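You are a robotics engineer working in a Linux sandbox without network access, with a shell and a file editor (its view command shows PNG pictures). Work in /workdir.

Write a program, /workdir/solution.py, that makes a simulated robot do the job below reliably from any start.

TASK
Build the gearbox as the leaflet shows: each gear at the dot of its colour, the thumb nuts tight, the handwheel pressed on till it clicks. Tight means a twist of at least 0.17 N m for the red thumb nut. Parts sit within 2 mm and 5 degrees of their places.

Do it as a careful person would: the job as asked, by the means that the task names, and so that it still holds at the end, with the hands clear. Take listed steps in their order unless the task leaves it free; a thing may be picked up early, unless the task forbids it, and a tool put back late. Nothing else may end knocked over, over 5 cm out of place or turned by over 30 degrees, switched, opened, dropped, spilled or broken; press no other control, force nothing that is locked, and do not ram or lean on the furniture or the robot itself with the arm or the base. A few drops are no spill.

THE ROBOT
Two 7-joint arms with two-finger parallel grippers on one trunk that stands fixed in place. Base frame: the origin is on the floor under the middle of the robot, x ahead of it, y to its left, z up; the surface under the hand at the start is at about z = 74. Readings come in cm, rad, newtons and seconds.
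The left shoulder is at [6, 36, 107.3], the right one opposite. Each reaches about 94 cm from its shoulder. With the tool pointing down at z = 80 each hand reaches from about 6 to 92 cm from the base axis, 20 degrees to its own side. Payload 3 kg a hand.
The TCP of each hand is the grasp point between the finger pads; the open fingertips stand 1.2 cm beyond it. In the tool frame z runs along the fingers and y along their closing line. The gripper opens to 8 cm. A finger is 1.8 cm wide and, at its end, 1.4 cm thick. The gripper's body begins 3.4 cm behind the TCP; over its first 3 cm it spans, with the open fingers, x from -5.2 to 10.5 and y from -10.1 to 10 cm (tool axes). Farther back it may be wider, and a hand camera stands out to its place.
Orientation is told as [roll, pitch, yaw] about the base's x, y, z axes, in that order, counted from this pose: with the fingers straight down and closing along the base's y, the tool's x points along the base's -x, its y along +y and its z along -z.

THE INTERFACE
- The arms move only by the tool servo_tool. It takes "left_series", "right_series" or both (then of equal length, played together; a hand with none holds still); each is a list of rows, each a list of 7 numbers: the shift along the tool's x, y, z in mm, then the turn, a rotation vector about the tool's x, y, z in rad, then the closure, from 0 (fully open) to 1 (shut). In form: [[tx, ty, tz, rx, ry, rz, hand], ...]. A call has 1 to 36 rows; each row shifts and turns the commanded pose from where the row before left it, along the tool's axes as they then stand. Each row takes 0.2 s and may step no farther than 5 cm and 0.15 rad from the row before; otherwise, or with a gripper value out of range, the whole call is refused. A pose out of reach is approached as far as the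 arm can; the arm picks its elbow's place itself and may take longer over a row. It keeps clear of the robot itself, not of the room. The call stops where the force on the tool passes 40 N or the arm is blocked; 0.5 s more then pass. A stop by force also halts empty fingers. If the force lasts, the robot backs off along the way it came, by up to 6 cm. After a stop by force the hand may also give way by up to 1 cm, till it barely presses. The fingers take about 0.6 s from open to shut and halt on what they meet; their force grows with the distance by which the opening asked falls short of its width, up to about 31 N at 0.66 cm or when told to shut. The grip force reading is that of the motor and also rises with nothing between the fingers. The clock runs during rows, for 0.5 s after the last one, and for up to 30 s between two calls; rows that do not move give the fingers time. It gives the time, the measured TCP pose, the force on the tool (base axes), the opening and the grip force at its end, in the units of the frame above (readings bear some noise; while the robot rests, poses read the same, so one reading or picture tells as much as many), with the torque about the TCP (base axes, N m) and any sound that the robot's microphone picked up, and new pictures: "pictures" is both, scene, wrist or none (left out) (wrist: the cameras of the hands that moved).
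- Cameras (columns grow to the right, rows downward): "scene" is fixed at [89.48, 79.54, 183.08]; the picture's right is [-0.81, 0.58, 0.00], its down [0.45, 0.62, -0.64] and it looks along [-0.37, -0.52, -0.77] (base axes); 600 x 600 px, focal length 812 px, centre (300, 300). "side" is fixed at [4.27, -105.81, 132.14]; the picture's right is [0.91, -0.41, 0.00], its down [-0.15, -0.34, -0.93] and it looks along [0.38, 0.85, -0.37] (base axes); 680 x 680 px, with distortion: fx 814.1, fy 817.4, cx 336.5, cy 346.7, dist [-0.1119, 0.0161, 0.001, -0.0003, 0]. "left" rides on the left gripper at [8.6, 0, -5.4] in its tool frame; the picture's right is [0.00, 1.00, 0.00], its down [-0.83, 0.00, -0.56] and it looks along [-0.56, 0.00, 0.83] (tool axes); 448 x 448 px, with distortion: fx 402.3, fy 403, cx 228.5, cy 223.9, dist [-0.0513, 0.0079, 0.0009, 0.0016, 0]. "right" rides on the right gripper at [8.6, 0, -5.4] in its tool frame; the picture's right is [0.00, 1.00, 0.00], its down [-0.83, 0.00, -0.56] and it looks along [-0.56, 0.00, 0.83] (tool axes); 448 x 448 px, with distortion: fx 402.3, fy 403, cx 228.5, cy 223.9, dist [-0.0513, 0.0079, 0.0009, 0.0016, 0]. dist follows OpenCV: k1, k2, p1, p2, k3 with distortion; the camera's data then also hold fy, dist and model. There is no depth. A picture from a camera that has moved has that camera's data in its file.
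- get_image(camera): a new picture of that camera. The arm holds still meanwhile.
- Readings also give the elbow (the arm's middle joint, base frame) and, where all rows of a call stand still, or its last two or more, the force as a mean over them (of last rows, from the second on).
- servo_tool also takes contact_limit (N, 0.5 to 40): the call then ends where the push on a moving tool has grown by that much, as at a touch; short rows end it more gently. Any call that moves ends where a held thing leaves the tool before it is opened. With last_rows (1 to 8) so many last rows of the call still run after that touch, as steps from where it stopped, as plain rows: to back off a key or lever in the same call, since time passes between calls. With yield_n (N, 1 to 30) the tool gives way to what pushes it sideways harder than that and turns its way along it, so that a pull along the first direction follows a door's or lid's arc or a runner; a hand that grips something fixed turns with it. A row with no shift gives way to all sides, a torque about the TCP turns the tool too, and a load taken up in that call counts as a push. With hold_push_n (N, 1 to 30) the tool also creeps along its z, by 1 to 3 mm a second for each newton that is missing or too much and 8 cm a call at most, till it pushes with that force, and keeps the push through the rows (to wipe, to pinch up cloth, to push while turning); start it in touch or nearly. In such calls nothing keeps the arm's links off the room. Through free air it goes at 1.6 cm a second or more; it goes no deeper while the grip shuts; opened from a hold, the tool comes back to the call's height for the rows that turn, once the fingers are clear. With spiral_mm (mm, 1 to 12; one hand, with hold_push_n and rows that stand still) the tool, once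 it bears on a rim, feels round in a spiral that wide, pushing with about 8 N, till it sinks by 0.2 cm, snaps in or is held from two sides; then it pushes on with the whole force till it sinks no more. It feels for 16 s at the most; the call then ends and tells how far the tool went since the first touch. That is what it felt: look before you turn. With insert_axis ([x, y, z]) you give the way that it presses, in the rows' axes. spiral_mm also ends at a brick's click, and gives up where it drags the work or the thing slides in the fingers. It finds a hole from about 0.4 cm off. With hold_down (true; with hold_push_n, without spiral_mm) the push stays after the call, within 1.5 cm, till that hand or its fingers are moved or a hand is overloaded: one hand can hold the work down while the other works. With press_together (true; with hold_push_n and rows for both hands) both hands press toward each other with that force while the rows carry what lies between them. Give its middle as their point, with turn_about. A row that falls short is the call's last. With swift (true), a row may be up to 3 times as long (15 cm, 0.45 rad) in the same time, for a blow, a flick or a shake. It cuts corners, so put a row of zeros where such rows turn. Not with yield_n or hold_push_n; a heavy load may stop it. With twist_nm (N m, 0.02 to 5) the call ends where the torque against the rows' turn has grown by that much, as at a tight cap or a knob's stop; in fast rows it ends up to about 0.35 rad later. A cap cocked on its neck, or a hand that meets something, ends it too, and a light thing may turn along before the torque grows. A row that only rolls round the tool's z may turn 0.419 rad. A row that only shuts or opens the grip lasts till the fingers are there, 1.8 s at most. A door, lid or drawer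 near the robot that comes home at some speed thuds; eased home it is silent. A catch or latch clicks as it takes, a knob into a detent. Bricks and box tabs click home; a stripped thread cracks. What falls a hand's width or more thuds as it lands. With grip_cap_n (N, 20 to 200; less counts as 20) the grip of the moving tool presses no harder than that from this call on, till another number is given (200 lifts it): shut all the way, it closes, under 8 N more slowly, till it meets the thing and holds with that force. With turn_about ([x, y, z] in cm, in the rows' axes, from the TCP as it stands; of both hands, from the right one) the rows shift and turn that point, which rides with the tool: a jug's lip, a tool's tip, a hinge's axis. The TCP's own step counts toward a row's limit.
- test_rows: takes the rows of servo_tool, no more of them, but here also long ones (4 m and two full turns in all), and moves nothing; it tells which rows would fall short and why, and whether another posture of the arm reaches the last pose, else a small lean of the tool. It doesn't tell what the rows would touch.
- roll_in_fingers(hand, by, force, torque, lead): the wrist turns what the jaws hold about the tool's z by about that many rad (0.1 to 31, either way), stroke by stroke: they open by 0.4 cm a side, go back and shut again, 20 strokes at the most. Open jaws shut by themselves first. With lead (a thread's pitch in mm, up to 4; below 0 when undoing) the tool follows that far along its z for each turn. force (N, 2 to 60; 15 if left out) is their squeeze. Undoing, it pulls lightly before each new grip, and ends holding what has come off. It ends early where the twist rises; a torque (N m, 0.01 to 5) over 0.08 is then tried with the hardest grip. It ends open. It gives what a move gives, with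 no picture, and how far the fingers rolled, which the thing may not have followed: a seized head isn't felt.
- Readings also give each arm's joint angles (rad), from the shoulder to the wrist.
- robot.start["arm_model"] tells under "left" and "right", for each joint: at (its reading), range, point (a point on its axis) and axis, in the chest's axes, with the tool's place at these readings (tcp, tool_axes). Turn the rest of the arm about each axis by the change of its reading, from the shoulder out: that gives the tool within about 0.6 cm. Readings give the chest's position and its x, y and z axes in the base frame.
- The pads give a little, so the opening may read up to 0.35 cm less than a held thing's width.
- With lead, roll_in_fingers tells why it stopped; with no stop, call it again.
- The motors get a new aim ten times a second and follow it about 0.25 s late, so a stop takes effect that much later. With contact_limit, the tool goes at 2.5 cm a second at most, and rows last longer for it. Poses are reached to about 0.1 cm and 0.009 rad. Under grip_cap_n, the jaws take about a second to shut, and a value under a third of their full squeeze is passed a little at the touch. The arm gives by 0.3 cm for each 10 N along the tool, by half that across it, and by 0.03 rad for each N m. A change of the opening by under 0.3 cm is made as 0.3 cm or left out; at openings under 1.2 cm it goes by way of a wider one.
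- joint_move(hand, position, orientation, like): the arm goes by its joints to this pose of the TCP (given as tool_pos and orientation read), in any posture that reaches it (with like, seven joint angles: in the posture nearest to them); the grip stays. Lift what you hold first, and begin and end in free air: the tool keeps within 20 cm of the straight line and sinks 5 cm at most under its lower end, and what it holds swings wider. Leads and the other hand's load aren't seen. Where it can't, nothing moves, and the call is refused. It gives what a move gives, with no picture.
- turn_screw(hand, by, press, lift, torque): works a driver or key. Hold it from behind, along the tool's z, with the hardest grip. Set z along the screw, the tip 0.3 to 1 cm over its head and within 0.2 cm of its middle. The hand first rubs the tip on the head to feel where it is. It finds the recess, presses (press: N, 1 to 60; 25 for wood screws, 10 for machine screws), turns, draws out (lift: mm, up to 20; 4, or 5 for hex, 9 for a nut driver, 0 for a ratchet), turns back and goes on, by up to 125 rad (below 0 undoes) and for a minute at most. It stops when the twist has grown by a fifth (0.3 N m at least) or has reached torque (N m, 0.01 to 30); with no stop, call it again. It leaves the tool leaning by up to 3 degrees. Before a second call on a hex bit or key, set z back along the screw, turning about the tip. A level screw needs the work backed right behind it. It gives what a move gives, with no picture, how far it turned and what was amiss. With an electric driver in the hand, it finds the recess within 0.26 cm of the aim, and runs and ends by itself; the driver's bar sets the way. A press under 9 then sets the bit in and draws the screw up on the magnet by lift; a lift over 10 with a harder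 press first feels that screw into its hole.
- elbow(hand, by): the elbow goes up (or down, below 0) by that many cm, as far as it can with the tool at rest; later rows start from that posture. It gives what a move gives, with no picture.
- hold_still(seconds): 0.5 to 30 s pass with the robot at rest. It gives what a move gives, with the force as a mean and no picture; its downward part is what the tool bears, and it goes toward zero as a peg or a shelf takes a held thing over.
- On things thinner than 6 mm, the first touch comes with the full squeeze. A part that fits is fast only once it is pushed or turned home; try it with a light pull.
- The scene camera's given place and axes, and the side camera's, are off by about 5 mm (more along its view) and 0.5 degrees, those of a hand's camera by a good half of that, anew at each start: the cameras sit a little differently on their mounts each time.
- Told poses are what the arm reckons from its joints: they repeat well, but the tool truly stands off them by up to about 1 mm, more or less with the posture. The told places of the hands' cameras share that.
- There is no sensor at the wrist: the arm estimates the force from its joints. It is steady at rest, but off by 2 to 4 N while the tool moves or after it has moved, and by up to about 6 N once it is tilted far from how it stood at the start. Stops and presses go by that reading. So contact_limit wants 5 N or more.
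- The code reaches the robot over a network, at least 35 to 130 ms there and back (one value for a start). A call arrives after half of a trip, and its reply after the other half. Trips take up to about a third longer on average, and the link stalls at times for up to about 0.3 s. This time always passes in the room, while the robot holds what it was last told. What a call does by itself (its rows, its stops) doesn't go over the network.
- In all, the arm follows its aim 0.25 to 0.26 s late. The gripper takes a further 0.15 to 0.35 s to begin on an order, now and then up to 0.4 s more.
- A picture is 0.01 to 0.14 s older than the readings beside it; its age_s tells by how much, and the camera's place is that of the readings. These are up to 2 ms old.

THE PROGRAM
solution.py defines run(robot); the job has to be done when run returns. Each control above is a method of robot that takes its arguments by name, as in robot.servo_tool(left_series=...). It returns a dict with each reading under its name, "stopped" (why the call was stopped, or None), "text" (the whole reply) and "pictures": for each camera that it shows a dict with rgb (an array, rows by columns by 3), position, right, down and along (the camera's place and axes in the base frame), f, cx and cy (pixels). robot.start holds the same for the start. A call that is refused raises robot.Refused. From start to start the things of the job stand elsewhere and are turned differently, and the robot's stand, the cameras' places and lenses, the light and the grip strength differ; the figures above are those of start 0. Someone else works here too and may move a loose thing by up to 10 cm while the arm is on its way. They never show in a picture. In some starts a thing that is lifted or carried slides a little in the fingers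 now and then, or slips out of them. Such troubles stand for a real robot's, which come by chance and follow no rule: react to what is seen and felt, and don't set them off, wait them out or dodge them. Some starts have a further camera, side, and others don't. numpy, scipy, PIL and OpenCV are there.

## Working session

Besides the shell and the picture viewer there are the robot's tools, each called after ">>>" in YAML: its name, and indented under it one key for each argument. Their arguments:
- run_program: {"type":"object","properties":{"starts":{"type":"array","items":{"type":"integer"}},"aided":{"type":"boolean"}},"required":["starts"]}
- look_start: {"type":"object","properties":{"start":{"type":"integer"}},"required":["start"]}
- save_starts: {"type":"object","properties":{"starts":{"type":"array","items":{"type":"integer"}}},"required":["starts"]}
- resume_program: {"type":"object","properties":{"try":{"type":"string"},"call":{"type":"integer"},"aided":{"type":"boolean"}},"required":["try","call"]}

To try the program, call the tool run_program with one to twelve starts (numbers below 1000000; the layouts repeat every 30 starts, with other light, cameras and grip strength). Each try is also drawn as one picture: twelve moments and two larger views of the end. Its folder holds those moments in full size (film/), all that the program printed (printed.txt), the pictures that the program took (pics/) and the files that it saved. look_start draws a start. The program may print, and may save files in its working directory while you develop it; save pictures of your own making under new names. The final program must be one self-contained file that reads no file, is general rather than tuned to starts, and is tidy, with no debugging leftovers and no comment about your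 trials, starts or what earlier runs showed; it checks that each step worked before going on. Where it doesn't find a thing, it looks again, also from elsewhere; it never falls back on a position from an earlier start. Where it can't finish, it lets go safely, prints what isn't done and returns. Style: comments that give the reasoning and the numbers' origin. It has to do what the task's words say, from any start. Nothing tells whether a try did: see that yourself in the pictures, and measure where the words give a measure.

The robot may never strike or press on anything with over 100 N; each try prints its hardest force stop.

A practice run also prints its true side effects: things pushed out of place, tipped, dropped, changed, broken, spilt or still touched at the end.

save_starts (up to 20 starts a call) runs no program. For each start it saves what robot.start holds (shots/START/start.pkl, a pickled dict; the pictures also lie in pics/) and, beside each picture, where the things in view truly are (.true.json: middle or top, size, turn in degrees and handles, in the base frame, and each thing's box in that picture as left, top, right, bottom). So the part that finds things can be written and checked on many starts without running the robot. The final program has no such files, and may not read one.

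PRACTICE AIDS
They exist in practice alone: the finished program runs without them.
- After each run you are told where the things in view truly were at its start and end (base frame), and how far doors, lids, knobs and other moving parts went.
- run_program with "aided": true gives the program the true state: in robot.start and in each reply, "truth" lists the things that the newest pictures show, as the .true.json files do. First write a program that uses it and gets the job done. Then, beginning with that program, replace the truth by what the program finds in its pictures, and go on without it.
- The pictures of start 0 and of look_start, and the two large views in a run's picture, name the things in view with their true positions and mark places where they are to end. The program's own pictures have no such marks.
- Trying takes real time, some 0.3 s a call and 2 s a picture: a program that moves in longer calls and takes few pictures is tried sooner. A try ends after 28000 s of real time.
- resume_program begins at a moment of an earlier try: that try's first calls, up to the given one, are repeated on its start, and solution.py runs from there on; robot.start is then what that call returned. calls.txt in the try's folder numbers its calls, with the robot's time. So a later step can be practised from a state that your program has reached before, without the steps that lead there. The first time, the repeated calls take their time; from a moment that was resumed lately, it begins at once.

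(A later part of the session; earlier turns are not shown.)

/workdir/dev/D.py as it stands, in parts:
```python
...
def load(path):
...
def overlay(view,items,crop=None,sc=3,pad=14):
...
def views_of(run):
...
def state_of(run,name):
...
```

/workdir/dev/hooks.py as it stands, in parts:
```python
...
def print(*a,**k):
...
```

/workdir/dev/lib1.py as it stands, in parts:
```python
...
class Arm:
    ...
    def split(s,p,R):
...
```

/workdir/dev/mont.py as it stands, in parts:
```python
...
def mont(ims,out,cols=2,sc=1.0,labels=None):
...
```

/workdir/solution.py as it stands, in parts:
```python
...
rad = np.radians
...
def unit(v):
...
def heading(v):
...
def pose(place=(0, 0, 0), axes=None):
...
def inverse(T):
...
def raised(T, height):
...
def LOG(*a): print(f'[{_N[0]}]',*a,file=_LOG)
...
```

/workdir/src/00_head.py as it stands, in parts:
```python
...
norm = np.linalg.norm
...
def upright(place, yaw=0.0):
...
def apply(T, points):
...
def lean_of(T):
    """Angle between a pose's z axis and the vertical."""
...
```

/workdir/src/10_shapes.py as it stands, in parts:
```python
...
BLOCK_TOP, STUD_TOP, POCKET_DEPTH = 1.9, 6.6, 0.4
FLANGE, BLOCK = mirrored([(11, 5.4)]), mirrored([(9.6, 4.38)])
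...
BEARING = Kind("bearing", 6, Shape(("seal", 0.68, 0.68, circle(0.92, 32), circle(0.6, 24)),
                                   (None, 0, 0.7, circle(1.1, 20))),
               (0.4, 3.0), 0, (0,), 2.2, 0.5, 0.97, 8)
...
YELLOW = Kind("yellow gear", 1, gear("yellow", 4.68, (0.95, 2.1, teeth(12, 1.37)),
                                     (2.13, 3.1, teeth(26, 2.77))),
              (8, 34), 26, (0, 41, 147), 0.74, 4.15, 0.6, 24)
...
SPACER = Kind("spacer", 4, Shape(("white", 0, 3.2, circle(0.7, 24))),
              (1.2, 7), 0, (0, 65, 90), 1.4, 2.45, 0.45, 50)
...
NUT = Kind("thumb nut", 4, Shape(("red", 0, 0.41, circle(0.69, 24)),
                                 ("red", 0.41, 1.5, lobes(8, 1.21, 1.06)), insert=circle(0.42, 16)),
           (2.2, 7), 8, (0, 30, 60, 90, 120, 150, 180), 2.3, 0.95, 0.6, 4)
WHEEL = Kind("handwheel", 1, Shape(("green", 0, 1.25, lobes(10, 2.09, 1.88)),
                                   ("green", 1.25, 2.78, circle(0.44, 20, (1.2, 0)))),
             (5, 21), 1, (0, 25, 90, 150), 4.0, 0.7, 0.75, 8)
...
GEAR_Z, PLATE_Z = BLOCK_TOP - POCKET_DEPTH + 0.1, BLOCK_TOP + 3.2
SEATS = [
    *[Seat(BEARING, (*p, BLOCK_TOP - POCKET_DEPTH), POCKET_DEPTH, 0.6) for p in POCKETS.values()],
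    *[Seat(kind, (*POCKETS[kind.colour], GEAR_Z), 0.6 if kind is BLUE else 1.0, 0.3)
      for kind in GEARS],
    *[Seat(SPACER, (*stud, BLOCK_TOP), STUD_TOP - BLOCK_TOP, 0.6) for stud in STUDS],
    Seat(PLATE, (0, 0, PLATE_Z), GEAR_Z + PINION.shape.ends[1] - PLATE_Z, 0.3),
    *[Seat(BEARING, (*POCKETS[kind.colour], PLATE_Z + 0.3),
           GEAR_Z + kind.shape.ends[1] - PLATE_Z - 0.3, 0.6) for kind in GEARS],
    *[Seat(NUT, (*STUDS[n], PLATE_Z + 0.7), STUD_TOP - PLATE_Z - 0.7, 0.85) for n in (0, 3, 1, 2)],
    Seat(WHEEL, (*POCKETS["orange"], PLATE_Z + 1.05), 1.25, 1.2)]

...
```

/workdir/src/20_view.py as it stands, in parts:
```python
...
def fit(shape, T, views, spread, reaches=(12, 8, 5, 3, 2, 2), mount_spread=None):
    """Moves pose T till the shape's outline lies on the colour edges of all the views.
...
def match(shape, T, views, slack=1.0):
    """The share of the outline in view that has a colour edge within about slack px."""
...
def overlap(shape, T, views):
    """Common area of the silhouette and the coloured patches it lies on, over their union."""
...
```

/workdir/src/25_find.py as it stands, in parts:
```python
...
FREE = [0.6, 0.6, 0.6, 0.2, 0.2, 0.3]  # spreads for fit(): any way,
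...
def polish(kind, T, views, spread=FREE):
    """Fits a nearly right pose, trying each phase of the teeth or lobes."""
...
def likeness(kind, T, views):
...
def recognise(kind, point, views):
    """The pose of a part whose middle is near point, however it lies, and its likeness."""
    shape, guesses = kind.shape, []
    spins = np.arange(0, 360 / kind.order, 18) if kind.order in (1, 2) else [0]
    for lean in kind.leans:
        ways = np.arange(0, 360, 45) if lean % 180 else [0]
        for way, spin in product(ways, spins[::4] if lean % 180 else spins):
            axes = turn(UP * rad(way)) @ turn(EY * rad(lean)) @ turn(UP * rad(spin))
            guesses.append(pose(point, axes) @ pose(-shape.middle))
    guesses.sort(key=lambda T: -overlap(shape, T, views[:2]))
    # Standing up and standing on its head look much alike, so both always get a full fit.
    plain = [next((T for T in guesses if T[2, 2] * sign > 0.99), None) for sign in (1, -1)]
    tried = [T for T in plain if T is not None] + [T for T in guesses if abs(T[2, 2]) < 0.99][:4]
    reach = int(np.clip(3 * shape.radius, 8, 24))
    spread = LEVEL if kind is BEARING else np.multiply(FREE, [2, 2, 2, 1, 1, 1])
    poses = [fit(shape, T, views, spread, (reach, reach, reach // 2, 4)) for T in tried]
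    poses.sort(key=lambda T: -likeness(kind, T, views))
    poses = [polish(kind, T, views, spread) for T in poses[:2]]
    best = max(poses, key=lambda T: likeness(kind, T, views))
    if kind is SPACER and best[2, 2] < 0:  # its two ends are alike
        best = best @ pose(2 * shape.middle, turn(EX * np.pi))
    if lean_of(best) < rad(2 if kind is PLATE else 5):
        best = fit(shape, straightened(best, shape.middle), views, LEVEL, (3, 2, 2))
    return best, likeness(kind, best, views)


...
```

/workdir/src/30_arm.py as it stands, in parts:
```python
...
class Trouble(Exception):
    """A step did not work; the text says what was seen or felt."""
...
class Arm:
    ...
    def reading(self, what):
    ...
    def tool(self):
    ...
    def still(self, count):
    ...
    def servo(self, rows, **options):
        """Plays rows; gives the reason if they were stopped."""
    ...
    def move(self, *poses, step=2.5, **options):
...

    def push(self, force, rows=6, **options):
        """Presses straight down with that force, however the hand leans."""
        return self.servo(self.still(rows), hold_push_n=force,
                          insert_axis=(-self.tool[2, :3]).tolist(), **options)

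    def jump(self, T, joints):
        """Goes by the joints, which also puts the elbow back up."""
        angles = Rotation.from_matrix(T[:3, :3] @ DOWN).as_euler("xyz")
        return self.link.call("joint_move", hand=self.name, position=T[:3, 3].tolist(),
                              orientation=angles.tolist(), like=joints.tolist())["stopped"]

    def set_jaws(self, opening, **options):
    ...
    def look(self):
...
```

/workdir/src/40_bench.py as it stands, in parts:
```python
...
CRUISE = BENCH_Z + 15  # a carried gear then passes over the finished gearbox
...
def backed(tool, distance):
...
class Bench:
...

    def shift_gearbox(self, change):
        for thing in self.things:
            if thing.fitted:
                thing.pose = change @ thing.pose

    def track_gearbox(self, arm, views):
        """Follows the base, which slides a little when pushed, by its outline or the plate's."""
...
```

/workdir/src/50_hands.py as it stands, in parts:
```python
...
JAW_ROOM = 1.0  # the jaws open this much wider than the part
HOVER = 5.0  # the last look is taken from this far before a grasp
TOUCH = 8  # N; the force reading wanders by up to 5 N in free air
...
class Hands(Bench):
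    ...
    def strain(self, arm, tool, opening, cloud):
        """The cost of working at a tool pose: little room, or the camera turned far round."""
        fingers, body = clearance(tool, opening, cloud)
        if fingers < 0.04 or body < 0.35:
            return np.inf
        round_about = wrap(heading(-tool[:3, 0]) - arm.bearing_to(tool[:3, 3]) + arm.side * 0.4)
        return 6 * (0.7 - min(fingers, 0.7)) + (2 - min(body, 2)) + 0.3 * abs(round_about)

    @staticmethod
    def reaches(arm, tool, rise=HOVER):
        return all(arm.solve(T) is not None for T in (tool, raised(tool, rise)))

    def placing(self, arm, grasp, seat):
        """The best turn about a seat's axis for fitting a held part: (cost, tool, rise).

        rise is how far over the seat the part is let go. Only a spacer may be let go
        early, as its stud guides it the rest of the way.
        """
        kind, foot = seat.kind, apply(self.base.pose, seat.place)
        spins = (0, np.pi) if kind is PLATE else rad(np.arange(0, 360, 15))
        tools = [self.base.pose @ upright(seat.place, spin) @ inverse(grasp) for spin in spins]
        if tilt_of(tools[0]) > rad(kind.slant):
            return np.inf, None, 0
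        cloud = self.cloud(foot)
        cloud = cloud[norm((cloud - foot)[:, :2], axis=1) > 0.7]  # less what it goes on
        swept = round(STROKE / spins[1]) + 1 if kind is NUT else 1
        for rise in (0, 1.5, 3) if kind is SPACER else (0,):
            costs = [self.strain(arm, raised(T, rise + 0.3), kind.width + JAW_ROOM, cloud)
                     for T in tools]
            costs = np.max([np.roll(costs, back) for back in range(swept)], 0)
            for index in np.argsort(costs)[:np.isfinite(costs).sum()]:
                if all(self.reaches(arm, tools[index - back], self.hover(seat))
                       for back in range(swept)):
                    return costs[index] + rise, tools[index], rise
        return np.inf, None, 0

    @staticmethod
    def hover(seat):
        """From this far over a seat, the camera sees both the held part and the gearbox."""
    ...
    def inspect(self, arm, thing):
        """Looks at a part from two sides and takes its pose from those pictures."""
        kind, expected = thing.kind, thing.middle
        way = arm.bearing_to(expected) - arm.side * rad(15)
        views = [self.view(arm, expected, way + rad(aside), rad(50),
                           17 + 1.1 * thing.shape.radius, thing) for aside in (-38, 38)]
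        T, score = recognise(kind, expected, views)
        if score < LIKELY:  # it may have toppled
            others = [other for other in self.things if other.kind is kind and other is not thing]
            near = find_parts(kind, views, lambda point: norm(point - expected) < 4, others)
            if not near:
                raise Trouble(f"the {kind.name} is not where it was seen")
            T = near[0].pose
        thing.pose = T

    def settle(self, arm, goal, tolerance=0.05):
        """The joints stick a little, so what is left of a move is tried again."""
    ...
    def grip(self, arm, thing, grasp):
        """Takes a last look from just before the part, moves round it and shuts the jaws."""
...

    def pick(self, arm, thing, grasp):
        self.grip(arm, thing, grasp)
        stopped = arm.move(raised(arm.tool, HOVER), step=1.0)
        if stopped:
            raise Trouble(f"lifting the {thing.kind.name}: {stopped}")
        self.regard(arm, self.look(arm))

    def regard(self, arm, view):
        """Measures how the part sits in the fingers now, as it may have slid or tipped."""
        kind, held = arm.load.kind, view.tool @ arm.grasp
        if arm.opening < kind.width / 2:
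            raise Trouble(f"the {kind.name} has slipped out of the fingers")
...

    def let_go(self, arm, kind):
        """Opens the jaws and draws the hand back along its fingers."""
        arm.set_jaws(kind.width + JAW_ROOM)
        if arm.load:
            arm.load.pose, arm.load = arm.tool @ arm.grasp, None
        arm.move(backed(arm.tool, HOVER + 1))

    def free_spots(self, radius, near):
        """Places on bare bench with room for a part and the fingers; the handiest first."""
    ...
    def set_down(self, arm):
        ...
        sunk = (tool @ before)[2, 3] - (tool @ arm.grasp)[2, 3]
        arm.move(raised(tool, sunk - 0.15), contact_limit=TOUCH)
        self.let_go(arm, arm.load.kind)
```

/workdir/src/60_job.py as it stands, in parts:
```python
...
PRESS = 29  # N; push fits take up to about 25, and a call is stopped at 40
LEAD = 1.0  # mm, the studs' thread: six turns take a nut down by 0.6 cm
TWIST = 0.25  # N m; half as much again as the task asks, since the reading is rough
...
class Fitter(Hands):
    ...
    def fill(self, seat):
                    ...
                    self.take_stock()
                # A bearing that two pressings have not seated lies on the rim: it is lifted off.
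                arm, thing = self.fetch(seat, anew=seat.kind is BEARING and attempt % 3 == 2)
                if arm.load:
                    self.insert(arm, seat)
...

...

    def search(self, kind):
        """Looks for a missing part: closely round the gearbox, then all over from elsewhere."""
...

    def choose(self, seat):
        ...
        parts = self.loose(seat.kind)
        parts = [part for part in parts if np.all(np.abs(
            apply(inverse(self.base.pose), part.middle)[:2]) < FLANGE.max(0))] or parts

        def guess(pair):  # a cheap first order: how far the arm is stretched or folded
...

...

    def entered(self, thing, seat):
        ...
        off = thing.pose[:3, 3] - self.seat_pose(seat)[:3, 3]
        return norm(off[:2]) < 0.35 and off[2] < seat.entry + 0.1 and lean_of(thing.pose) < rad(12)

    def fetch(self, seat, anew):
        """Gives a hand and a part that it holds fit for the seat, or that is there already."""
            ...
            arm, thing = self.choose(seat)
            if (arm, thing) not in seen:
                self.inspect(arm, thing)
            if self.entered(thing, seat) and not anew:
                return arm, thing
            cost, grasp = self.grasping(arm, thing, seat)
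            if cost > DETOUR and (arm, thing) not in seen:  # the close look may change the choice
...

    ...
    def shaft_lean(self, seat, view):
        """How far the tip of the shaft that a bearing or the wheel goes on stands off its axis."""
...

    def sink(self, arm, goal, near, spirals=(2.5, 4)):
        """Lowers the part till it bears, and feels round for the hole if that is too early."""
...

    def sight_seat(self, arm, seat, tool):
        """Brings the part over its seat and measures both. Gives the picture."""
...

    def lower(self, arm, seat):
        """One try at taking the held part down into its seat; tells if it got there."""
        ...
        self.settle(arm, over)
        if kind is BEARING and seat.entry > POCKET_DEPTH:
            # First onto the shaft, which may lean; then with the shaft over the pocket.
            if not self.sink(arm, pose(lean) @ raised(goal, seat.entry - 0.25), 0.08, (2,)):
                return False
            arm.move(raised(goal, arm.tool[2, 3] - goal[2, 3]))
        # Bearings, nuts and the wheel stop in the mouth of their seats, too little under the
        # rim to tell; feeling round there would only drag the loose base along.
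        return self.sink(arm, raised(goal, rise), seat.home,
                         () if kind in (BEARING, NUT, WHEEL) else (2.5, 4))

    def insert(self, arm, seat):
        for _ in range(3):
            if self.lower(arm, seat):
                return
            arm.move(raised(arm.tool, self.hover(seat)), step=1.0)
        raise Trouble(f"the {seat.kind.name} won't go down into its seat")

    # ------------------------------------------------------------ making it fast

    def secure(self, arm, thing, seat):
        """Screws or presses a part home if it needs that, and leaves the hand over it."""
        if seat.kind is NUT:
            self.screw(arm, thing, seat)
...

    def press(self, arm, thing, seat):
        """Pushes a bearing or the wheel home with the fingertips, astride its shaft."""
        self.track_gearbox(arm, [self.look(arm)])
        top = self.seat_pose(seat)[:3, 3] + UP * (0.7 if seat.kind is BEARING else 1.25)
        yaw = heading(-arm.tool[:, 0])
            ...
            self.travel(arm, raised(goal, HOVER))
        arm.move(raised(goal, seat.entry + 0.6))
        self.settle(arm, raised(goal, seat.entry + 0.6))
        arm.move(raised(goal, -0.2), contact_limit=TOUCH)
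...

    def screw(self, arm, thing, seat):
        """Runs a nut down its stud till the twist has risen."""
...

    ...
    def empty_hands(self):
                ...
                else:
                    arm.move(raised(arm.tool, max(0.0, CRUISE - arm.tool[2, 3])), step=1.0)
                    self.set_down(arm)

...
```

View /workdir/v/a.png

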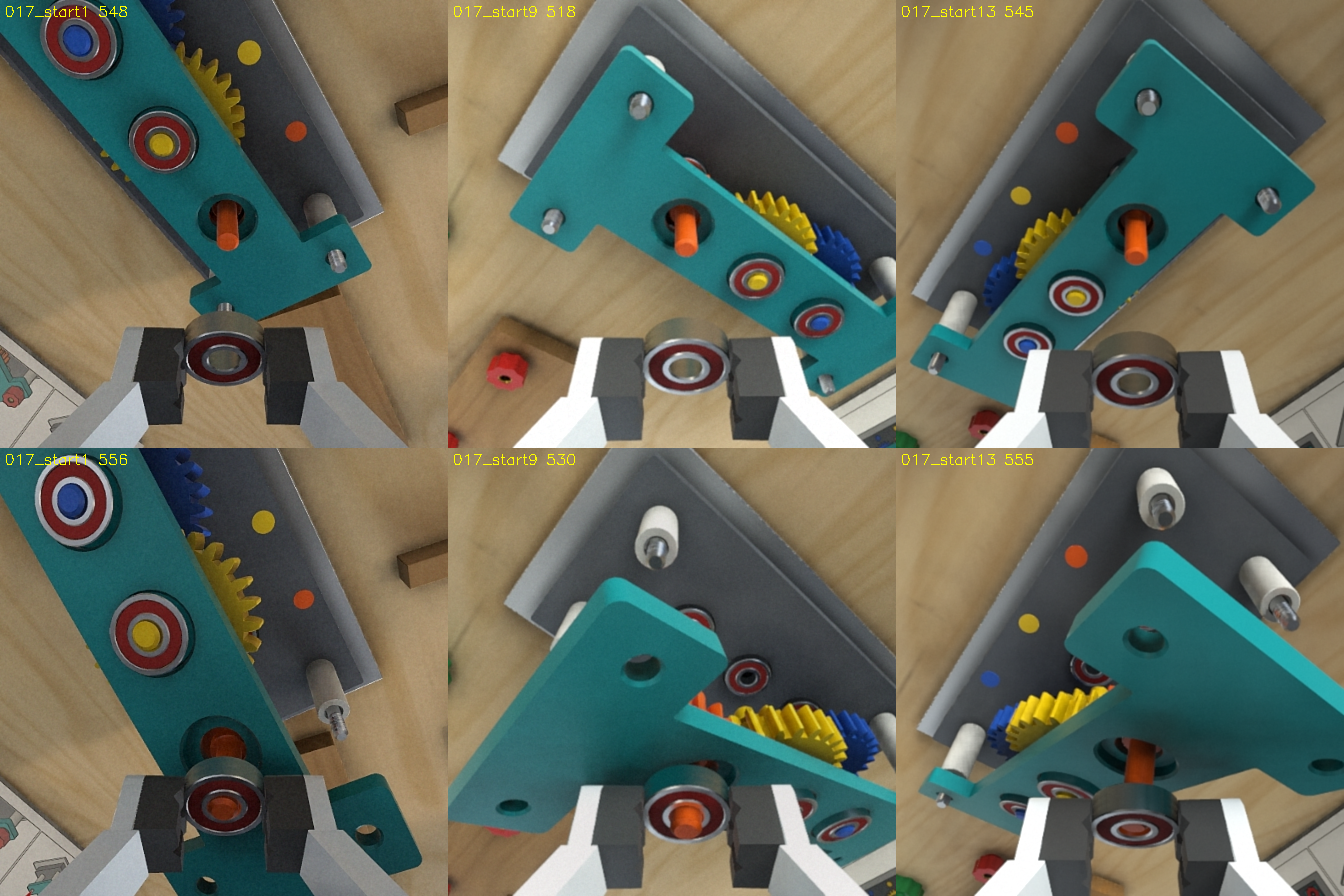

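```bash
cd /workdir && cat > /tmp/a.py <<'E'
import re,glob,numpy as np
np.set_printoptions(precision=2,suppress=True)
for f in sorted(glob.glob('runs/017*/log.txt')):
    prev=None; out=[]
    for l in open(f):
        m=re.search(r'(servo|joint) (.) .* p (\[.*?\]) .* F (\[.*?\]) T',l)
        if not m: continue
        p=np.array(eval(m[3])); F=np.array(eval(m[4]))
        if "'hold_push_n': 29" in l:
            sh=np.array([6,36 if m[2]=='l' else -36]); r=p[:2]-sh; d=np.linalg.norm(r); r/=d; t=np.array([-r[1],r[0]])
            if 'spiral' in l: out[-1]+=' SP z%.2f '%p[2]+l.split('touch:')[-1][:110].strip()
            else: out.append('%s d%.0f z%.2f dz%.2f drift r%.2f t%.2f F r%.1f t%.1f free %.2f'%(m[2],d,p[2],(p-prev)[2],(p-prev)[:2]@r,(p-prev)[:2]@t,F[:2]@r,F[:2]@t,(p-prev)[:2]@r-0.015*F[:2]@r))
        prev=p
    print(f); print('\n'.join(out[1:5]))
E
python /tmp/a.py; dev/lg 017_start1 "yellow|PRINT" | head -8; dev/lg 017_start13 "PRINT|PICKED" | grep -B1 "left the" | head
```

```text
runs/017_start0/log.txt
l d64 z77.34 dz-0.24 drift r0.20 t0.01 F r-8.2 t-0.5 free 0.32
l d66 z77.35 dz-0.22 drift r0.13 t-0.00 F r-9.0 t1.2 free 0.27
r d73 z81.69 dz-0.15 drift r0.20 t-0.01 F r-3.6 t-0.5 free 0.25 SP z81.38 [-0.09, -0.04, -0.32]
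r d71 z81.68 dz-0.15 drift r0.18 t0.06 F r-5.4 t-0.4 free 0.26 SP z81.50 [0.05, -0.06, -0.19]
runs/017_start1/log.txt
r d53 z77.42 dz-0.24 drift r-0.01 t0.06 F r-12.1 t-1.0 free 0.17
l d56 z77.43 dz-0.21 drift r0.07 t-0.02 F r-9.8 t-0.2 free 0.22
r d51 z81.67 dz-0.16 drift r0.12 t0.03 F r-6.5 t-0.8 free 0.22 SP z81.39 [0.02, -0.08, -0.27]
r d53 z81.67 dz-0.05 drift r0.14 t0.05 F r-10.5 t-0.2 free 0.29 SP z81.35 [0.04, 0.04, -0.34]
runs/017_start13/log.txt
l d67 z77.37 dz-0.19 drift r0.19 t-0.04 F r-7.5 t0.4 free 0.30
l d65 z77.38 dz-0.13 drift r0.07 t0.02 F r-8.7 t1.4 free 0.20
l d69 z81.55 dz-0.06 drift r0.06 t-0.00 F r-10.3 t-0.9 free 0.22 SP z81.27 [-0.07, -0.06, -0.23]
l d67 z81.58 dz-0.06 drift r0.12 t-0.01 F r-11.7 t0.1 free 0.30 SP z81.26 [0.05, -0.03, -0.33]
runs/017_start4/log.txt
l d53 z77.42 dz-0.23 drift r0.04 t-0.01 F r-9.2 t-0.9 free 0.18
l d51 z77.43 dz-0.16 drift r-0.01 t0.00 F r-9.0 t1.9 free 0.12
l d55 z81.32 dz-0.39 drift r0.09 t-0.03 F r-9.4 t-0.7 free 0.23
l d53 z81.68 dz-0.03 drift r0.13 t0.00 F r-9.6 t0.2 free 0.28 SP z81.68 [0.12, 0.0, -0.02] | stopped in row 4 (left hand): the force on the tool passed its limit at 40 N (the readin
runs/017_start5/log.txt
l d60 z77.54 dz-0.16 drift r-0.01 t0.01 F r-12.4 t-0.2 free 0.18
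r d66 z77.35 dz-0.21 drift r0.01 t-0.01 F r-14.5 t-0.1 free 0.23
l d62 z81.79 dz-0.13 drift r0.16 t-0.05 F r-6.6 t-0.1 free 0.26 SP z81.47 [-0.06, -0.04, -0.34]
l d61 z81.73 dz-0.08 drift r0.09 t-0.03 F r-9.3 t0.6 free 0.23 SP z81.44 [-0.08, -0.03, -0.28]
runs/017_start9/log.txt
l d66 z77.45 dz-0.29 drift r0.03 t0.01 F r-13.9 t-0.1 free 0.24
r d65 z77.46 dz-0.23 drift r0.02 t-0.00 F r-15.4 t-0.2 free 0.25
l d70 z81.66 dz-0.05 drift r0.07 t0.00 F r-7.0 t1.4 free 0.17 SP z81.43 [-0.1, 0.0, -0.24]
l d66 z81.36 dz-0.32 drift r0.09 t-0.00 F r-4.3 t2.5 free 0.16
[199] INSPECT left yellow gear [50.57 21.4  77.68] lean 179
[199] PRINT Trying again: there is no room to grasp the yellow gear.
[236] STOCK [('bearing', 3), ('blue gear', 0), ('yellow gear', 1), ('orange pinion', 1), ('spacer', 4), ('top plate', 1), ('thumb nut', 4), ('handwheel', 1)] [0. 0. 0.]
[241] INSPECT left yellow gear [50.48 21.42 77.24] lean 0
[249] PICKED left yellow gear pitch 0 [0.  0.  0.6] 0.66
[260] SINK yellow gear True [ 0.2  -0.12  0.03]
[265] SITS yellow gear [ 0.026  0.041 -0.048] 0.6 0.97 0.9
[265] FILLED 4 yellow gear cpu 27
[85] PICKED left bearing pitch 0 [0.   0.   0.97] 2.08
[86] PRINT Trying again: the left hand was stopped on its way: stopped in row 3 (left hand): the held thing left the tool; the commanded pose is now the measured one.
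--
[346] PICKED right spacer pitch 0 [-0.    0.    0.45] 1.28
[347] PRINT Trying again: the right hand was stopped on its way: stopped (right hand): the held thing left the tool; the commanded pose is now the measured one.
```

```bash
cd /workdir && cat > /tmp/a.py <<'E'
exec(open('dev/D.py').read())
V=[v for v in views_of('017_start1') if v.n in (197,199)]
th=[t for t in state_of('017_start1','3') if t.kind is YELLOW][0]
print(th.middle, np.degrees(lean_of(th.pose)))
T,s=recognise(YELLOW,th.middle,V); print(apply(T,YELLOW.shape.middle),np.degrees(lean_of(T)),s,overlap(YELLOW.shape,T,V),match(YELLOW.shape,T,V,1.5))
U=upright([50.5,21.4,77.15-2.34]); U=polish(YELLOW,fit(YELLOW.shape,U,V,FREE),V); print(apply(U,YELLOW.shape.middle),np.degrees(lean_of(U)),likeness(YELLOW,U,V),overlap(YELLOW.shape,U,V),match(YELLOW.shape,U,V,1.5))
mont([overlay(v,[(YELLOW.shape,X)],sc=330) for X in (T,U) for v in V],'v/a.png',4,1.0)
E
python /tmp/a.py
```

```text
[50.484 21.396 77.454] 0.0
[50.57  21.404 77.679] 179.3507590322879 0.8946689925103097 0.9483974169085846 0.840940568112035
[50.562 21.405 77.132] 0.7775030198911224 0.8941275109603966 0.9478085522804104 0.8404464696403827
```

View /workdir/v/a.png

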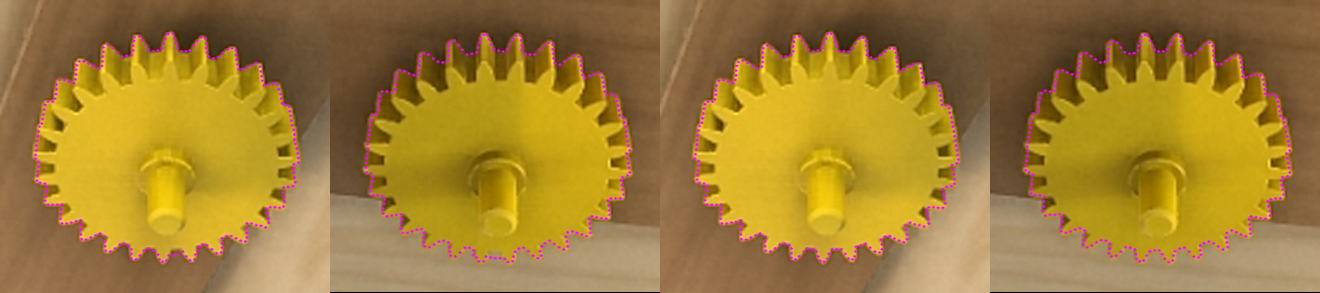

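```bash
cd /workdir && cat > dev/sub.py <<'E'
def sub(path, old, new, count=1):
    path='/workdir/src/'+path; s=open(path).read(); assert s.count(old)>=1, (path, old[:60])
    open(path,'w').write(s.replace(old,new) if count==0 else s.replace(old,new,count))
def between(path, first, last, new):
    path='/workdir/src/'+path; s=open(path).read(); a=s.index(first); b=s.index(last,a+1) if last else len(s)
    open(path,'w').write(s[:a]+new+s[b:])
E
python - <<'E'
exec(open('dev/sub.py').read())
sub('25_find.py','''    poses.sort(key=lambda T: -likeness(kind, T, views))
    poses = [polish(kind, T, views, spread) for T in poses[:2]]
    best = max(poses, key=lambda T: likeness(kind, T, views))
''','''
    def merit(T):  # where outlines leave a doubt, it lies in a way that it can rest in
        odd = np.abs(lean_of(T) - rad(kind.leans)).min() > rad(20) and kind is not SPACER
        return likeness(kind, T, views) - 0.05 * odd

    poses = [polish(kind, T, views, spread) for T in sorted(poses, key=merit)[-2:]]
    best = max(poses, key=merit)
''')
between('30_arm.py','    def push(self','    def jump(','''    def push(self, force, over=None, rows=7, **options):
        """Presses straight down with that force, and steers the TCP over a point meanwhile.

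        A loaded arm yields away from its shoulder as well as upward, by a measured
        0.009 cm for each newton. The first rows make up for that.
        """
        axes, place = self.tool[:3, :3], self.tool[:3, 3]
        outward = unit((place - self.pivots[0]) * [1, 1, 0])
        shift = 0 if over is None else (over - place) * [1, 1, 0]
        shift = shift - 0.009 * (force - self.reading("wrist_force")[2]) * outward
        steering = [[*10 * shift @ axes / 3, 0, 0, 0, self.closure]] * 3
        return self.servo(steering + self.still(rows - 3), hold_push_n=force,
                          insert_axis=(-axes[2]).tolist(), **options)

    def feel_round(self, force, width):
        """Lets the robot search for a hole in a spiral of that width (mm)."""
        return self.servo(self.still(4), hold_push_n=force, spiral_mm=width,
                          insert_axis=(-self.tool[2, :3]).tolist())

''')
sub('40_bench.py','''    def shift_gearbox(self, change):
''','''    def shift_gearbox(self, change):
        change = upright(change[:3, 3], heading(change[:, 0]))  # else rounding errors would grow
''')
between('50_hands.py','    def pick(self','    def regard(','''    def lift(self, arm, height):
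        """Raises the held part. One that sticks is let go, or the gearbox would come along."""
        kind, start = arm.load.kind, arm.tool
        stopped = arm.move(raised(start, height), step=0.5, contact_limit=TOUCH + 1)
        if stopped:
            arm.move(start, contact_limit=TOUCH) if arm.opening > kind.width / 2 else None
            self.let_go(arm, kind)
            raise Trouble(f"lifting the {kind.name}: {stopped}")

    def pick(self, arm, thing, grasp):
        self.grip(arm, thing, grasp)
        self.lift(arm, HOVER)
        self.regard(arm, self.look(arm))

''')
sub('50_hands.py','''            arm.move(start, contact_limit=TOUCH) if arm.opening > kind.width / 2 else None
''','''            if arm.opening > kind.width / 2:
                arm.move(start, contact_limit=TOUCH)
''')
sub('50_hands.py','''        arm.move(backed(arm.tool, HOVER + 1))

    def free''','''        self.back_off(arm, backed(arm.tool, HOVER + 1))

    @staticmethod
    def back_off(arm, goal):
        """A move out of touch may be stopped by the force that it starts from."""
        if all(arm.move(goal) for _ in range(3)):
            raise Trouble(f"the {arm.name} hand is caught")

    def free''')
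sub('50_hands.py','''arm.move(raised(tool, sunk - 0.15), contact_limit=TOUCH)''','''arm.move(raised(tool, sunk - 0.15), step=0.25, contact_limit=TOUCH)''')
sub('50_hands.py','''            T = near[0].pose
        thing.pose = T
''','''            T = near[0].pose
        thing.pose = T
        return views
''')
sub('60_job.py','''                # A bearing that two pressings have not seated lies on the rim: it is lifted off.
                arm, thing = self.fetch(seat, anew=seat.kind is BEARING and attempt % 3 == 2)
''','''                # A bearing that won't be pressed into the base lies on the rim: it is lifted off.
                arm, thing = self.fetch(seat, anew=seat in SEATS[:3] and attempt % 3 == 2)
''')
sub('60_job.py','''        return norm(off[:2]) < 0.35 and off[2] < seat.entry + 0.1 and lean_of(thing.pose) < rad(12)
''','''        return norm(off[:2]) < 0.6 and off[2] < seat.entry + 0.1 and lean_of(thing.pose) < rad(12)
''')
between('60_job.py','    def sink(self','    def sight_seat(','''    @staticmethod
    def touch_down(arm, goal):
        """Goes down till something bears; slowly, as steel on steel makes a sharp knock."""
        arm.move(raised(goal, -0.2), step=0.25, contact_limit=TOUCH)

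    def sink(self, arm, goal, near, force=10, spirals=(2.5, 4)):
        """Lowers the part till it bears, and feels round for the hole if that is too early."""
        kind = arm.load.kind

        def high():
            if arm.opening < kind.width / 2:
                raise Trouble(f"the {kind.name} has slipped out of the fingers")
            return arm.tool[2, 3] - goal[2, 3] > near

        self.touch_down(arm, goal)
        if high():
            arm.push(force)
        for width in spirals:
            if high():
                arm.feel_round(force, width)
        return not high()

''')
between('60_job.py','''        if kind is BEARING and seat.entry > POCKET_DEPTH:''','    # ------------------------------------------------------------ making it fast','''        if kind is BEARING and seat.entry > POCKET_DEPTH:
            # First onto the shaft, which may lean; then with the shaft over the pocket.
            if not self.sink(arm, pose(lean) @ raised(goal, seat.entry - 0.3), 0.13, 10, (2,)):
                return False
            arm.move(raised(goal, arm.tool[2, 3] - goal[2, 3]), step=0.15)
            for force in (10, FIRM, FIRM):
                if arm.tool[2, 3] - goal[2, 3] > 0.2:
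                    arm.push(force, goal[:3, 3])
            return True  # it binds on the shaft, so there is no taking it off again
        # Bearings and nuts stop in the mouth of their seats, too little under the rim to
        # tell; feeling round there would only drag the loose base along.
        return self.sink(arm, raised(goal, rise), seat.home, FIRM if kind is WHEEL else 10,
                         () if kind in (BEARING, NUT) else (2.5, 4))

    def insert(self, arm, seat):
        for _ in range(3):
            if self.lower(arm, seat):
                return
            self.lift(arm, self.hover(seat))
        raise Trouble(f"the {seat.kind.name} won't go down into its seat")

''')
sub('60_job.py','''        if arm.load:
            self.let_go(arm, seat.kind)
        if seat.kind in''','''        if arm.load:
            self.ease(arm)
            self.let_go(arm, seat.kind)
        if seat.kind in''')
sub('60_job.py','''    def press(self, arm, thing, seat):
        """Pushes a bearing or the wheel home with the fingertips, astride its shaft."""
        self.track_gearbox(arm, [self.look(arm)])
''','''    @staticmethod
    def ease(arm):
        """Takes a push off gently, so that the hand doesn't spring aside."""
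        if arm.reading("wrist_force")[2] > 7:
            arm.push(3, rows=5)

    def press(self, arm, thing, seat):
        """Pushes a bearing or the wheel home with the fingertips, astride its shaft."""
        view = self.look(arm)
        self.track_gearbox(arm, [view])
        # Only the pinion's shaft stands up between the fingers.
        lean = self.shaft_lean(seat, view) * (seat.kind is BEARING and seat.entry > 1.5)
''')
between('60_job.py','''        arm.move(raised(goal, seat.entry + 0.6))
''','    def screw(','''        over = pose(lean) @ raised(goal, seat.entry + 0.4)
        arm.move(over, contact_limit=TOUCH + 2)
        self.settle(arm, over)
        self.touch_down(arm, pose(lean) @ goal)
        if norm(lean) > 0.15:
            arm.push(10, goal[:3, 3])
        arm.push(PRESS, rows=9)
        for width in (1.5, 3):
            if arm.tool[2, 3] - goal[2, 3] > 0.22:  # on the rim: the pads drag it round
                self.ease(arm)
                arm.feel_round(PRESS, width)
        LOG('PRESSED', seat.kind.name, arm.tool[:3, 3] - goal[:3, 3], self.link.heard)
        self.ease(arm)
        self.back_off(arm, raised(goal, HOVER + 2))
        arm.set_jaws(seat.kind.width + JAW_ROOM + 1)

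''')
sub('60_job.py','''                    arm.move(raised(arm.tool, max(0.0, CRUISE - arm.tool[2, 3])), step=1.0)
''','''                    self.lift(arm, max(0.0, CRUISE - arm.tool[2, 3]))
''')
sub('60_job.py','''LEAD = 1.0 ''','''FIRM = 18  # N; as hard as a part can be pushed without sliding in the jaws
LEAD = 1.0 ''')
sub('60_job.py','''            if (arm, thing) not in seen:
                self.inspect(arm, thing)
''','''            if (arm, thing) not in seen:
                views = self.inspect(arm, thing)
                if self.on_base(thing):  # it might be a fitted one, if the base has been moved
                    self.track_gearbox(arm, views)
''')
sub('60_job.py','''        parts = [part for part in parts if np.all(np.abs(
            apply(inverse(self.base.pose), part.middle)[:2]) < FLANGE.max(0))] or parts
''','''        parts = [part for part in parts if self.on_base(part)] or parts
''')
sub('60_job.py','''    def search(self, kind):''','''    def on_base(self, thing):
        return np.all(np.abs(apply(inverse(self.base.pose), thing.middle)[:2]) < FLANGE.max(0))

    def search(self, kind):''')
sub('10_shapes.py',"PLATE_Z + 1.05), 1.25, 1.2)","PLATE_Z + 1.05), 1.25, 0.9)")
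sub('10_shapes.py',"- PLATE_Z - 0.3, 0.6) for kind","- PLATE_Z - 0.3, 0) for kind")
E
python dev/build.py dev/x_all.py && python -c "import ast;ast.parse(open('solution.py').read())"; python /dev/stdin <<'E'
exec(open('dev/D.py').read())
V=[v for v in views_of('017_start1') if v.n in (197,199)]
th=[t for t in state_of('017_start1','3') if t.kind is YELLOW][0]
T,s=recognise(YELLOW,th.middle,V); print(np.degrees(lean_of(T)),s)
E
```

```text
8.537736462515939e-07 0.9026404339793093
```

>>> run_program:
  starts: [0,5,9,13]

```text
start 0: the program ran to its end; ended at 2220 s after 897 calls; force stops 0; side effects: none; picture: runs/018_start0/film.png
truly, at the start (base frame, cm): gearbox base middle [62.8, 5.8, 77.3], turned 90.0 degrees; orange pinion middle [46.1, 47.1, 76.9], turned -65.0 degrees; yellow double gear middle [60.8, 43.7, 76.4], turned 93.0 degrees; blue output gear middle [64.6, 28.2, 76.4], turned 32.0 degrees; ball bearing middle [40.4, 35.5, 76.4], turned -86.0 degrees; ball bearing middle [40.8, 30.1, 76.4], turned -86.0 degrees; ball bearing middle [41.2, 24.7, 76.4], turned -86.0 degrees; ball bearing middle [35.0, 35.1, 76.4], turned -86.0 degrees; ball bearing middle [35.4, 29.7, 76.4], turned -86.0 degrees; ball bearing middle [35.8, 24.3, 76.4], turned -86.0 degrees; white spacer middle [46.8, -28.2, 75.6], turned 173.0 degrees; white spacer middle [34.0, -12.9, 75.6], turned 138.0 degrees; white spacer middle [37.9, -17.5, 75.6], turned 160.0 degrees; white spacer middle [57.8, -26.1, 77.0], turned -140.0 degrees; teal top plate middle [44.5, 12.9, 75.3], turned -169.0 degrees; red thumb nut middle [66.9, -8.8, 74.7], turned 89.0 degrees
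truly, at the end (base frame, cm): gearbox base middle [62.5, 5.5, 77.3], turned 88.0 degrees; orange pinion middle [62.4, 1.7, 78.5], turned -110.0 degrees; yellow double gear middle [62.5, 5.5, 77.9], turned -56.0 degrees; blue output gear middle [62.6, 9.3, 77.9], turned -150.0 degrees; ball bearing middle [62.7, 9.3, 79.7], turned -88.0 degrees; ball bearing middle [62.5, 5.5, 75.8], turned -106.0 degrees; ball bearing middle [62.6, 9.3, 75.8], turned -130.0 degrees; ball bearing middle [62.4, 1.7, 79.7], turned -114.0 degrees; ball bearing middle [62.5, 5.5, 79.7], turned -117.0 degrees; ball bearing middle [62.4, 1.7, 75.8], turned -135.0 degrees; white spacer middle [65.0, -2.3, 77.5], turned 108.0 degrees; white spacer middle [60.0, 13.4, 77.5], turned -174.0 degrees; white spacer middle [65.5, 13.3, 77.5], turned -77.0 degrees; white spacer middle [59.5, -2.2, 77.5], turned -95.0 degrees; teal top plate middle [62.5, 5.5, 79.4], turned -92.0 degrees; red thumb nut middle [66.9, -8.8, 74.7], turned 89.0 degrees
Trying again: the left hand was stopped on its way: stopped (left hand): the held thing left the tool; the commanded pose is now the measured one.
Trying again: the yellow gear has moved.
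Trying again: there is no room to grasp the thumb nut.
Trying again: there is no room to grasp the thumb nut.
Trying again: there is no room to grasp the thumb nut.
Trying again: there is no room to grasp the thumb nut.
Trying again: there is no room to grasp the thumb nut.
Trying again: there is no room to grasp the thumb nut.
Giving up: the thumb nut did not go in.
Not fitted: thumb nut, handwheel.

start 5: the program ran to its end; ended at 1711 s after 825 calls; force stops 0; side effects: none; picture: runs/018_start5/film.png
truly, at the start (base frame, cm): gearbox base middle [56.0, 2.3, 77.3], turned -95.0 degrees; orange pinion middle [39.0, 21.2, 76.9], turned 49.0 degrees; yellow double gear middle [66.5, 26.5, 76.4], turned -92.0 degrees; blue output gear middle [56.1, 23.5, 76.3], turned -109.0 degrees; ball bearing middle [46.0, 38.8, 76.4], turned -96.0 degrees; ball bearing middle [45.4, 33.5, 76.4], turned -96.0 degrees; ball bearing middle [44.8, 28.1, 76.4], turned -96.0 degrees; ball bearing middle [40.6, 39.4, 76.4], turned -96.0 degrees; ball bearing middle [40.0, 34.1, 76.4], turned -96.0 degrees; ball bearing middle [39.5, 28.7, 76.4], turned -96.0 degrees; white spacer middle [47.3, -8.2, 75.6], turned -174.0 degrees; white spacer middle [39.4, -8.6, 75.6], turned 154.0 degrees; white spacer middle [67.0, -9.6, 75.6], turned -71.0 degrees; white spacer middle [38.0, -28.8, 75.6], turned -145.0 degrees; teal top plate middle [43.0, 4.6, 75.7], turned -89.0 degrees; red thumb nut middle [54.4, -15.3, 76.1], turned 139.0 degrees
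truly, at the end (base frame, cm): 
Trying again: the right hand was stopped on its way: stopped (right hand): the held thing left the tool; the commanded pose is now the measured one.
Trying again: there is no room to grasp the thumb nut.
Trying again: there is no room to grasp the thumb nut.
Trying again: there is no room to grasp the thumb nut.
Trying again: there is no room to grasp the thumb nut.
Trying again: there is no room to grasp the thumb nut.
Trying again: there is no room to grasp the thumb nut.
Giving up: the thumb nut did not go in.
Not fitted: thumb nut, handwheel.

start 9: the program ran to its end; ended at 1866 s after 835 calls; force stops 2, the hardest at 40 N; side effects: none; picture: runs/018_start9/film.png
truly, at the start (base frame, cm): gearbox base middle [62.7, 2.0, 77.3], turned -1.0 degrees; orange pinion middle [74.6, 13.4, 76.9], turned 156.0 degrees; yellow double gear middle [76.0, 39.7, 76.4], turned -26.0 degrees; blue output gear middle [63.3, 22.1, 77.1], turned -87.0 degrees; ball bearing middle [52.2, 38.6, 76.4], turned -82.0 degrees; ball bearing middle [52.9, 33.3, 76.4], turned -82.0 degrees; ball bearing middle [53.6, 27.9, 76.4], turned -82.0 degrees; ball bearing middle [46.8, 37.9, 76.4], turned -82.0 degrees; ball bearing middle [47.5, 32.5, 76.4], turned -82.0 degrees; ball bearing middle [48.3, 27.2, 76.4], turned -82.0 degrees; white spacer middle [36.7, -1.1, 75.6], turned 95.0 degrees; white spacer middle [69.8, -21.4, 75.6], turned 47.0 degrees; white spacer middle [43.9, -27.5, 75.6], turned 3.0 degrees; white spacer middle [40.8, -22.0, 75.6], turned 105.0 degrees; teal top plate middle [44.7, 12.5, 75.7], turned -84.0 degrees; red thumb nut middle [58.7, -15.7, 76.1], turned -90.0 degrees
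truly, at the end (base frame, cm): gearbox base middle [62.6, 1.7, 77.3], turned 0.0 degrees; orange pinion middle [58.8, 1.7, 78.5], turned -176.0 degrees; yellow double gear middle [62.6, 1.7, 77.9], turned -84.0 degrees; blue output gear middle [66.5, 1.7, 77.9], turned -87.0 degrees; ball bearing middle [62.7, 1.7, 79.7], turned -144.0 degrees; ball bearing middle [66.5, 1.7, 79.7], turned -100.0 degrees; ball bearing middle [62.7, 1.7, 75.8], turned -70.0 degrees; ball bearing middle [58.8, 1.7, 75.8], turned 164.0 degrees; ball bearing middle [58.8, 1.7, 79.8], turned -41.0 degrees; ball bearing middle [66.5, 1.7, 75.8], turned -38.0 degrees; white spacer middle [70.4, 4.5, 77.5], turned -171.0 degrees; white spacer middle [54.9, -1.0, 77.5], turned 45.0 degrees; white spacer middle [54.9, 4.4, 77.5], turned 32.0 degrees; white spacer middle [70.5, -1.0, 77.5], turned 145.0 degrees; teal top plate middle [62.7, 1.7, 79.4], turned -180.0 degrees; red thumb nut middle [54.8, 4.4, 80.5], turned -15.0 degrees
Trying again: lifting the top plate: stopped in row 7 (right hand): the held thing left the tool; the commanded pose is now the measured one.
Trying again: the right hand was stopped on its way: stopped (right hand): the held thing left the tool; the commanded pose is now the measured one.
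Trying again: the handwheel is not in its seat.
The gearbox is built.

start 13: the program ran to its end; ended at 1749 s after 732 calls; force stops 0; side effects: none; picture: runs/018_start13/film.png
truly, at the start (base frame, cm): gearbox base middle [62.7, 1.2, 77.3], turned -88.0 degrees; orange pinion middle [55.5, 19.0, 76.9], turned -141.0 degrees; yellow double gear middle [67.8, 30.7, 77.1], turned -87.0 degrees; blue output gear middle [73.7, 21.1, 76.3], turned -84.0 degrees; ball bearing middle [57.9, 40.9, 76.4], turned -95.0 degrees; ball bearing middle [57.4, 35.5, 76.4], turned -95.0 degrees; ball bearing middle [56.9, 30.1, 76.4], turned -95.0 degrees; ball bearing middle [52.5, 41.4, 76.4], turned -95.0 degrees; ball bearing middle [52.0, 36.0, 76.4], turned -95.0 degrees; ball bearing middle [51.5, 30.6, 76.4], turned -95.0 degrees; white spacer middle [69.2, -32.7, 75.6], turned -107.0 degrees; white spacer middle [76.3, -35.4, 77.0], turned 138.0 degrees; white spacer middle [49.5, -30.1, 75.6], turned -151.0 degrees; white spacer middle [74.3, -5.9, 75.6], turned -134.0 degrees; teal top plate middle [48.2, 1.1, 75.7], turned -88.0 degrees; red thumb nut middle [68.1, -19.5, 74.7], turned 157.0 degrees
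truly, at the end (base frame, cm): gearbox base middle [62.7, 1.1, 77.3], turned -88.0 degrees; orange pinion middle [62.6, 4.9, 78.5], turned -150.0 degrees; yellow double gear middle [62.7, 1.1, 77.9], turned -115.0 degrees; blue output gear middle [62.9, -2.8, 77.9], turned -131.0 degrees; ball bearing middle [62.7, 1.1, 75.8], turned -140.0 degrees; ball bearing middle [62.9, -2.8, 79.7], turned -124.0 degrees; ball bearing middle [62.8, -2.8, 75.8], turned -146.0 degrees; ball bearing middle [62.7, 1.1, 79.7], turned -125.0 degrees; ball bearing middle [62.6, 4.9, 79.8], turned -134.0 degrees; ball bearing middle [62.6, 4.9, 75.8], turned -170.0 degrees; white spacer middle [60.3, -6.8, 77.5], turned -89.0 degrees; white spacer middle [65.1, 8.9, 77.5], turned 168.0 degrees; white spacer middle [65.7, -6.7, 77.5], turned -77.0 degrees; white spacer middle [59.7, 8.8, 77.5], turned 18.0 degrees; teal top plate middle [62.7, 1.0, 79.4], turned -88.0 degrees; red thumb nut middle [60.2, -6.8, 80.5], turned -120.0 degrees
Trying again: a nut keeps turning.
Trying again: the thumb nut is not in its seat.
The gearbox is built.
```

```bash
cd /workdir; for r in 9 13; do echo == $r; dev/lg 018_start$r | sed -n '/FILLED 10/,$p' | grep -E "SINK (thumb|hand)|SITS|PRINT|PRESSED|SETDOWN" | cut -c1-130; done
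```

```text
== 9
[487] PRESSED bearing [ 0.138 -0.039 -0.051] 
[493] SITS bearing [ 0.131 -0.096 -0.181] 1.2 0.9 0.95
[512] SETDOWN left [42.01 -1.91 81.43] lean 0
[542] PRESSED bearing [ 0.012  0.007 -0.051] 
[548] SITS bearing [ 0.038 -0.034 -0.06 ] 0.6 0.9 0.97
[579] PRESSED bearing [ 0.028 -0.049 -0.001] 
[585] SITS bearing [-0.017  0.009 -0.059] 2.6 0.68 0.63
[603] SINK thumb nut True [0.04 0.1  0.56]
[611] SITS thumb nut [-0.096  0.013 -0.083] 0.5 0.95 0.94
[627] SINK thumb nut True [-0.04  0.04  0.5 ]
[635] SITS thumb nut [ 0.016  0.05  -0.098] 0.4 0.93 0.9
[648] PRINT Trying again: the right hand was stopped on its way: stopped (right hand): the held thing left the tool; the commanded
[705] SINK thumb nut True [ 0.   -0.03  0.66]
[713] SITS thumb nut [ 0.026  0.031 -0.051] 0.6 0.95 0.94
[731] SINK thumb nut True [-0.05 -0.05  0.57]
[739] SITS thumb nut [ 0.038  0.029 -0.099] 0.7 0.93 0.89
[757] SINK handwheel True [0.08 0.05 0.31]
[770] PRESSED handwheel [-0.119 -0.158  0.275] 
[776] SITS handwheel [-0.023  0.035  0.269] 0.7 0.97 0.93
[776] PRINT Trying again: the handwheel is not in its seat.
[828] PRESSED handwheel [-0.396  0.425  0.275] 
[834] SITS handwheel [0.06  0.053 0.165] 1.2 0.91 0.75
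[835] PRINT The gearbox is built.
== 13
[410] PRESSED bearing [ 0.109 -0.026 -0.048] 
[416] SITS bearing [ 0.011 -0.074 -0.029] 0.6 0.9 0.95
[446] PRESSED bearing [ 0.114 -0.015 -0.058] 
[452] SITS bearing [ 0.052 -0.072 -0.071] 1.1 0.92 0.97
[485] PRESSED bearing [ 0.121  0.004 -0.048] 
[491] SITS bearing [ 0.064 -0.077 -0.11 ] 0.9 0.67 0.63
[508] SINK thumb nut True [-0.03 -0.03  0.58]
[513] PRINT Trying again: a nut keeps turning.
[567] SITS thumb nut [-0.067  0.08   0.003] 1.1 0.94 0.94
[585] SINK thumb nut True [-0.03  0.04  0.6 ]
[593] SITS thumb nut [-0.022  0.088 -0.093] 0.1 0.95 0.92
[609] SINK thumb nut True [-0.01 -0.    0.58]
[617] SITS thumb nut [ 0.007  0.073 -0.053] 1.4 0.93 0.9
[635] SINK thumb nut True [-0.05 -0.01  0.57]
[643] SITS thumb nut [-0.066  0.417 -0.123] 0.8 0.95 0.93
[643] PRINT Trying again: the thumb nut is not in its seat.
[698] SITS thumb nut [-0.073  0.092 -0.063] 1.1 0.91 0.84
[717] SINK handwheel True [0.03 0.03 0.39]
[725] PRESSED handwheel [0.002 0.071 0.207] 
[731] SITS handwheel [0.025 0.093 0.213] 0.4 0.98 0.95
[732] PRINT The gearbox is built.
```

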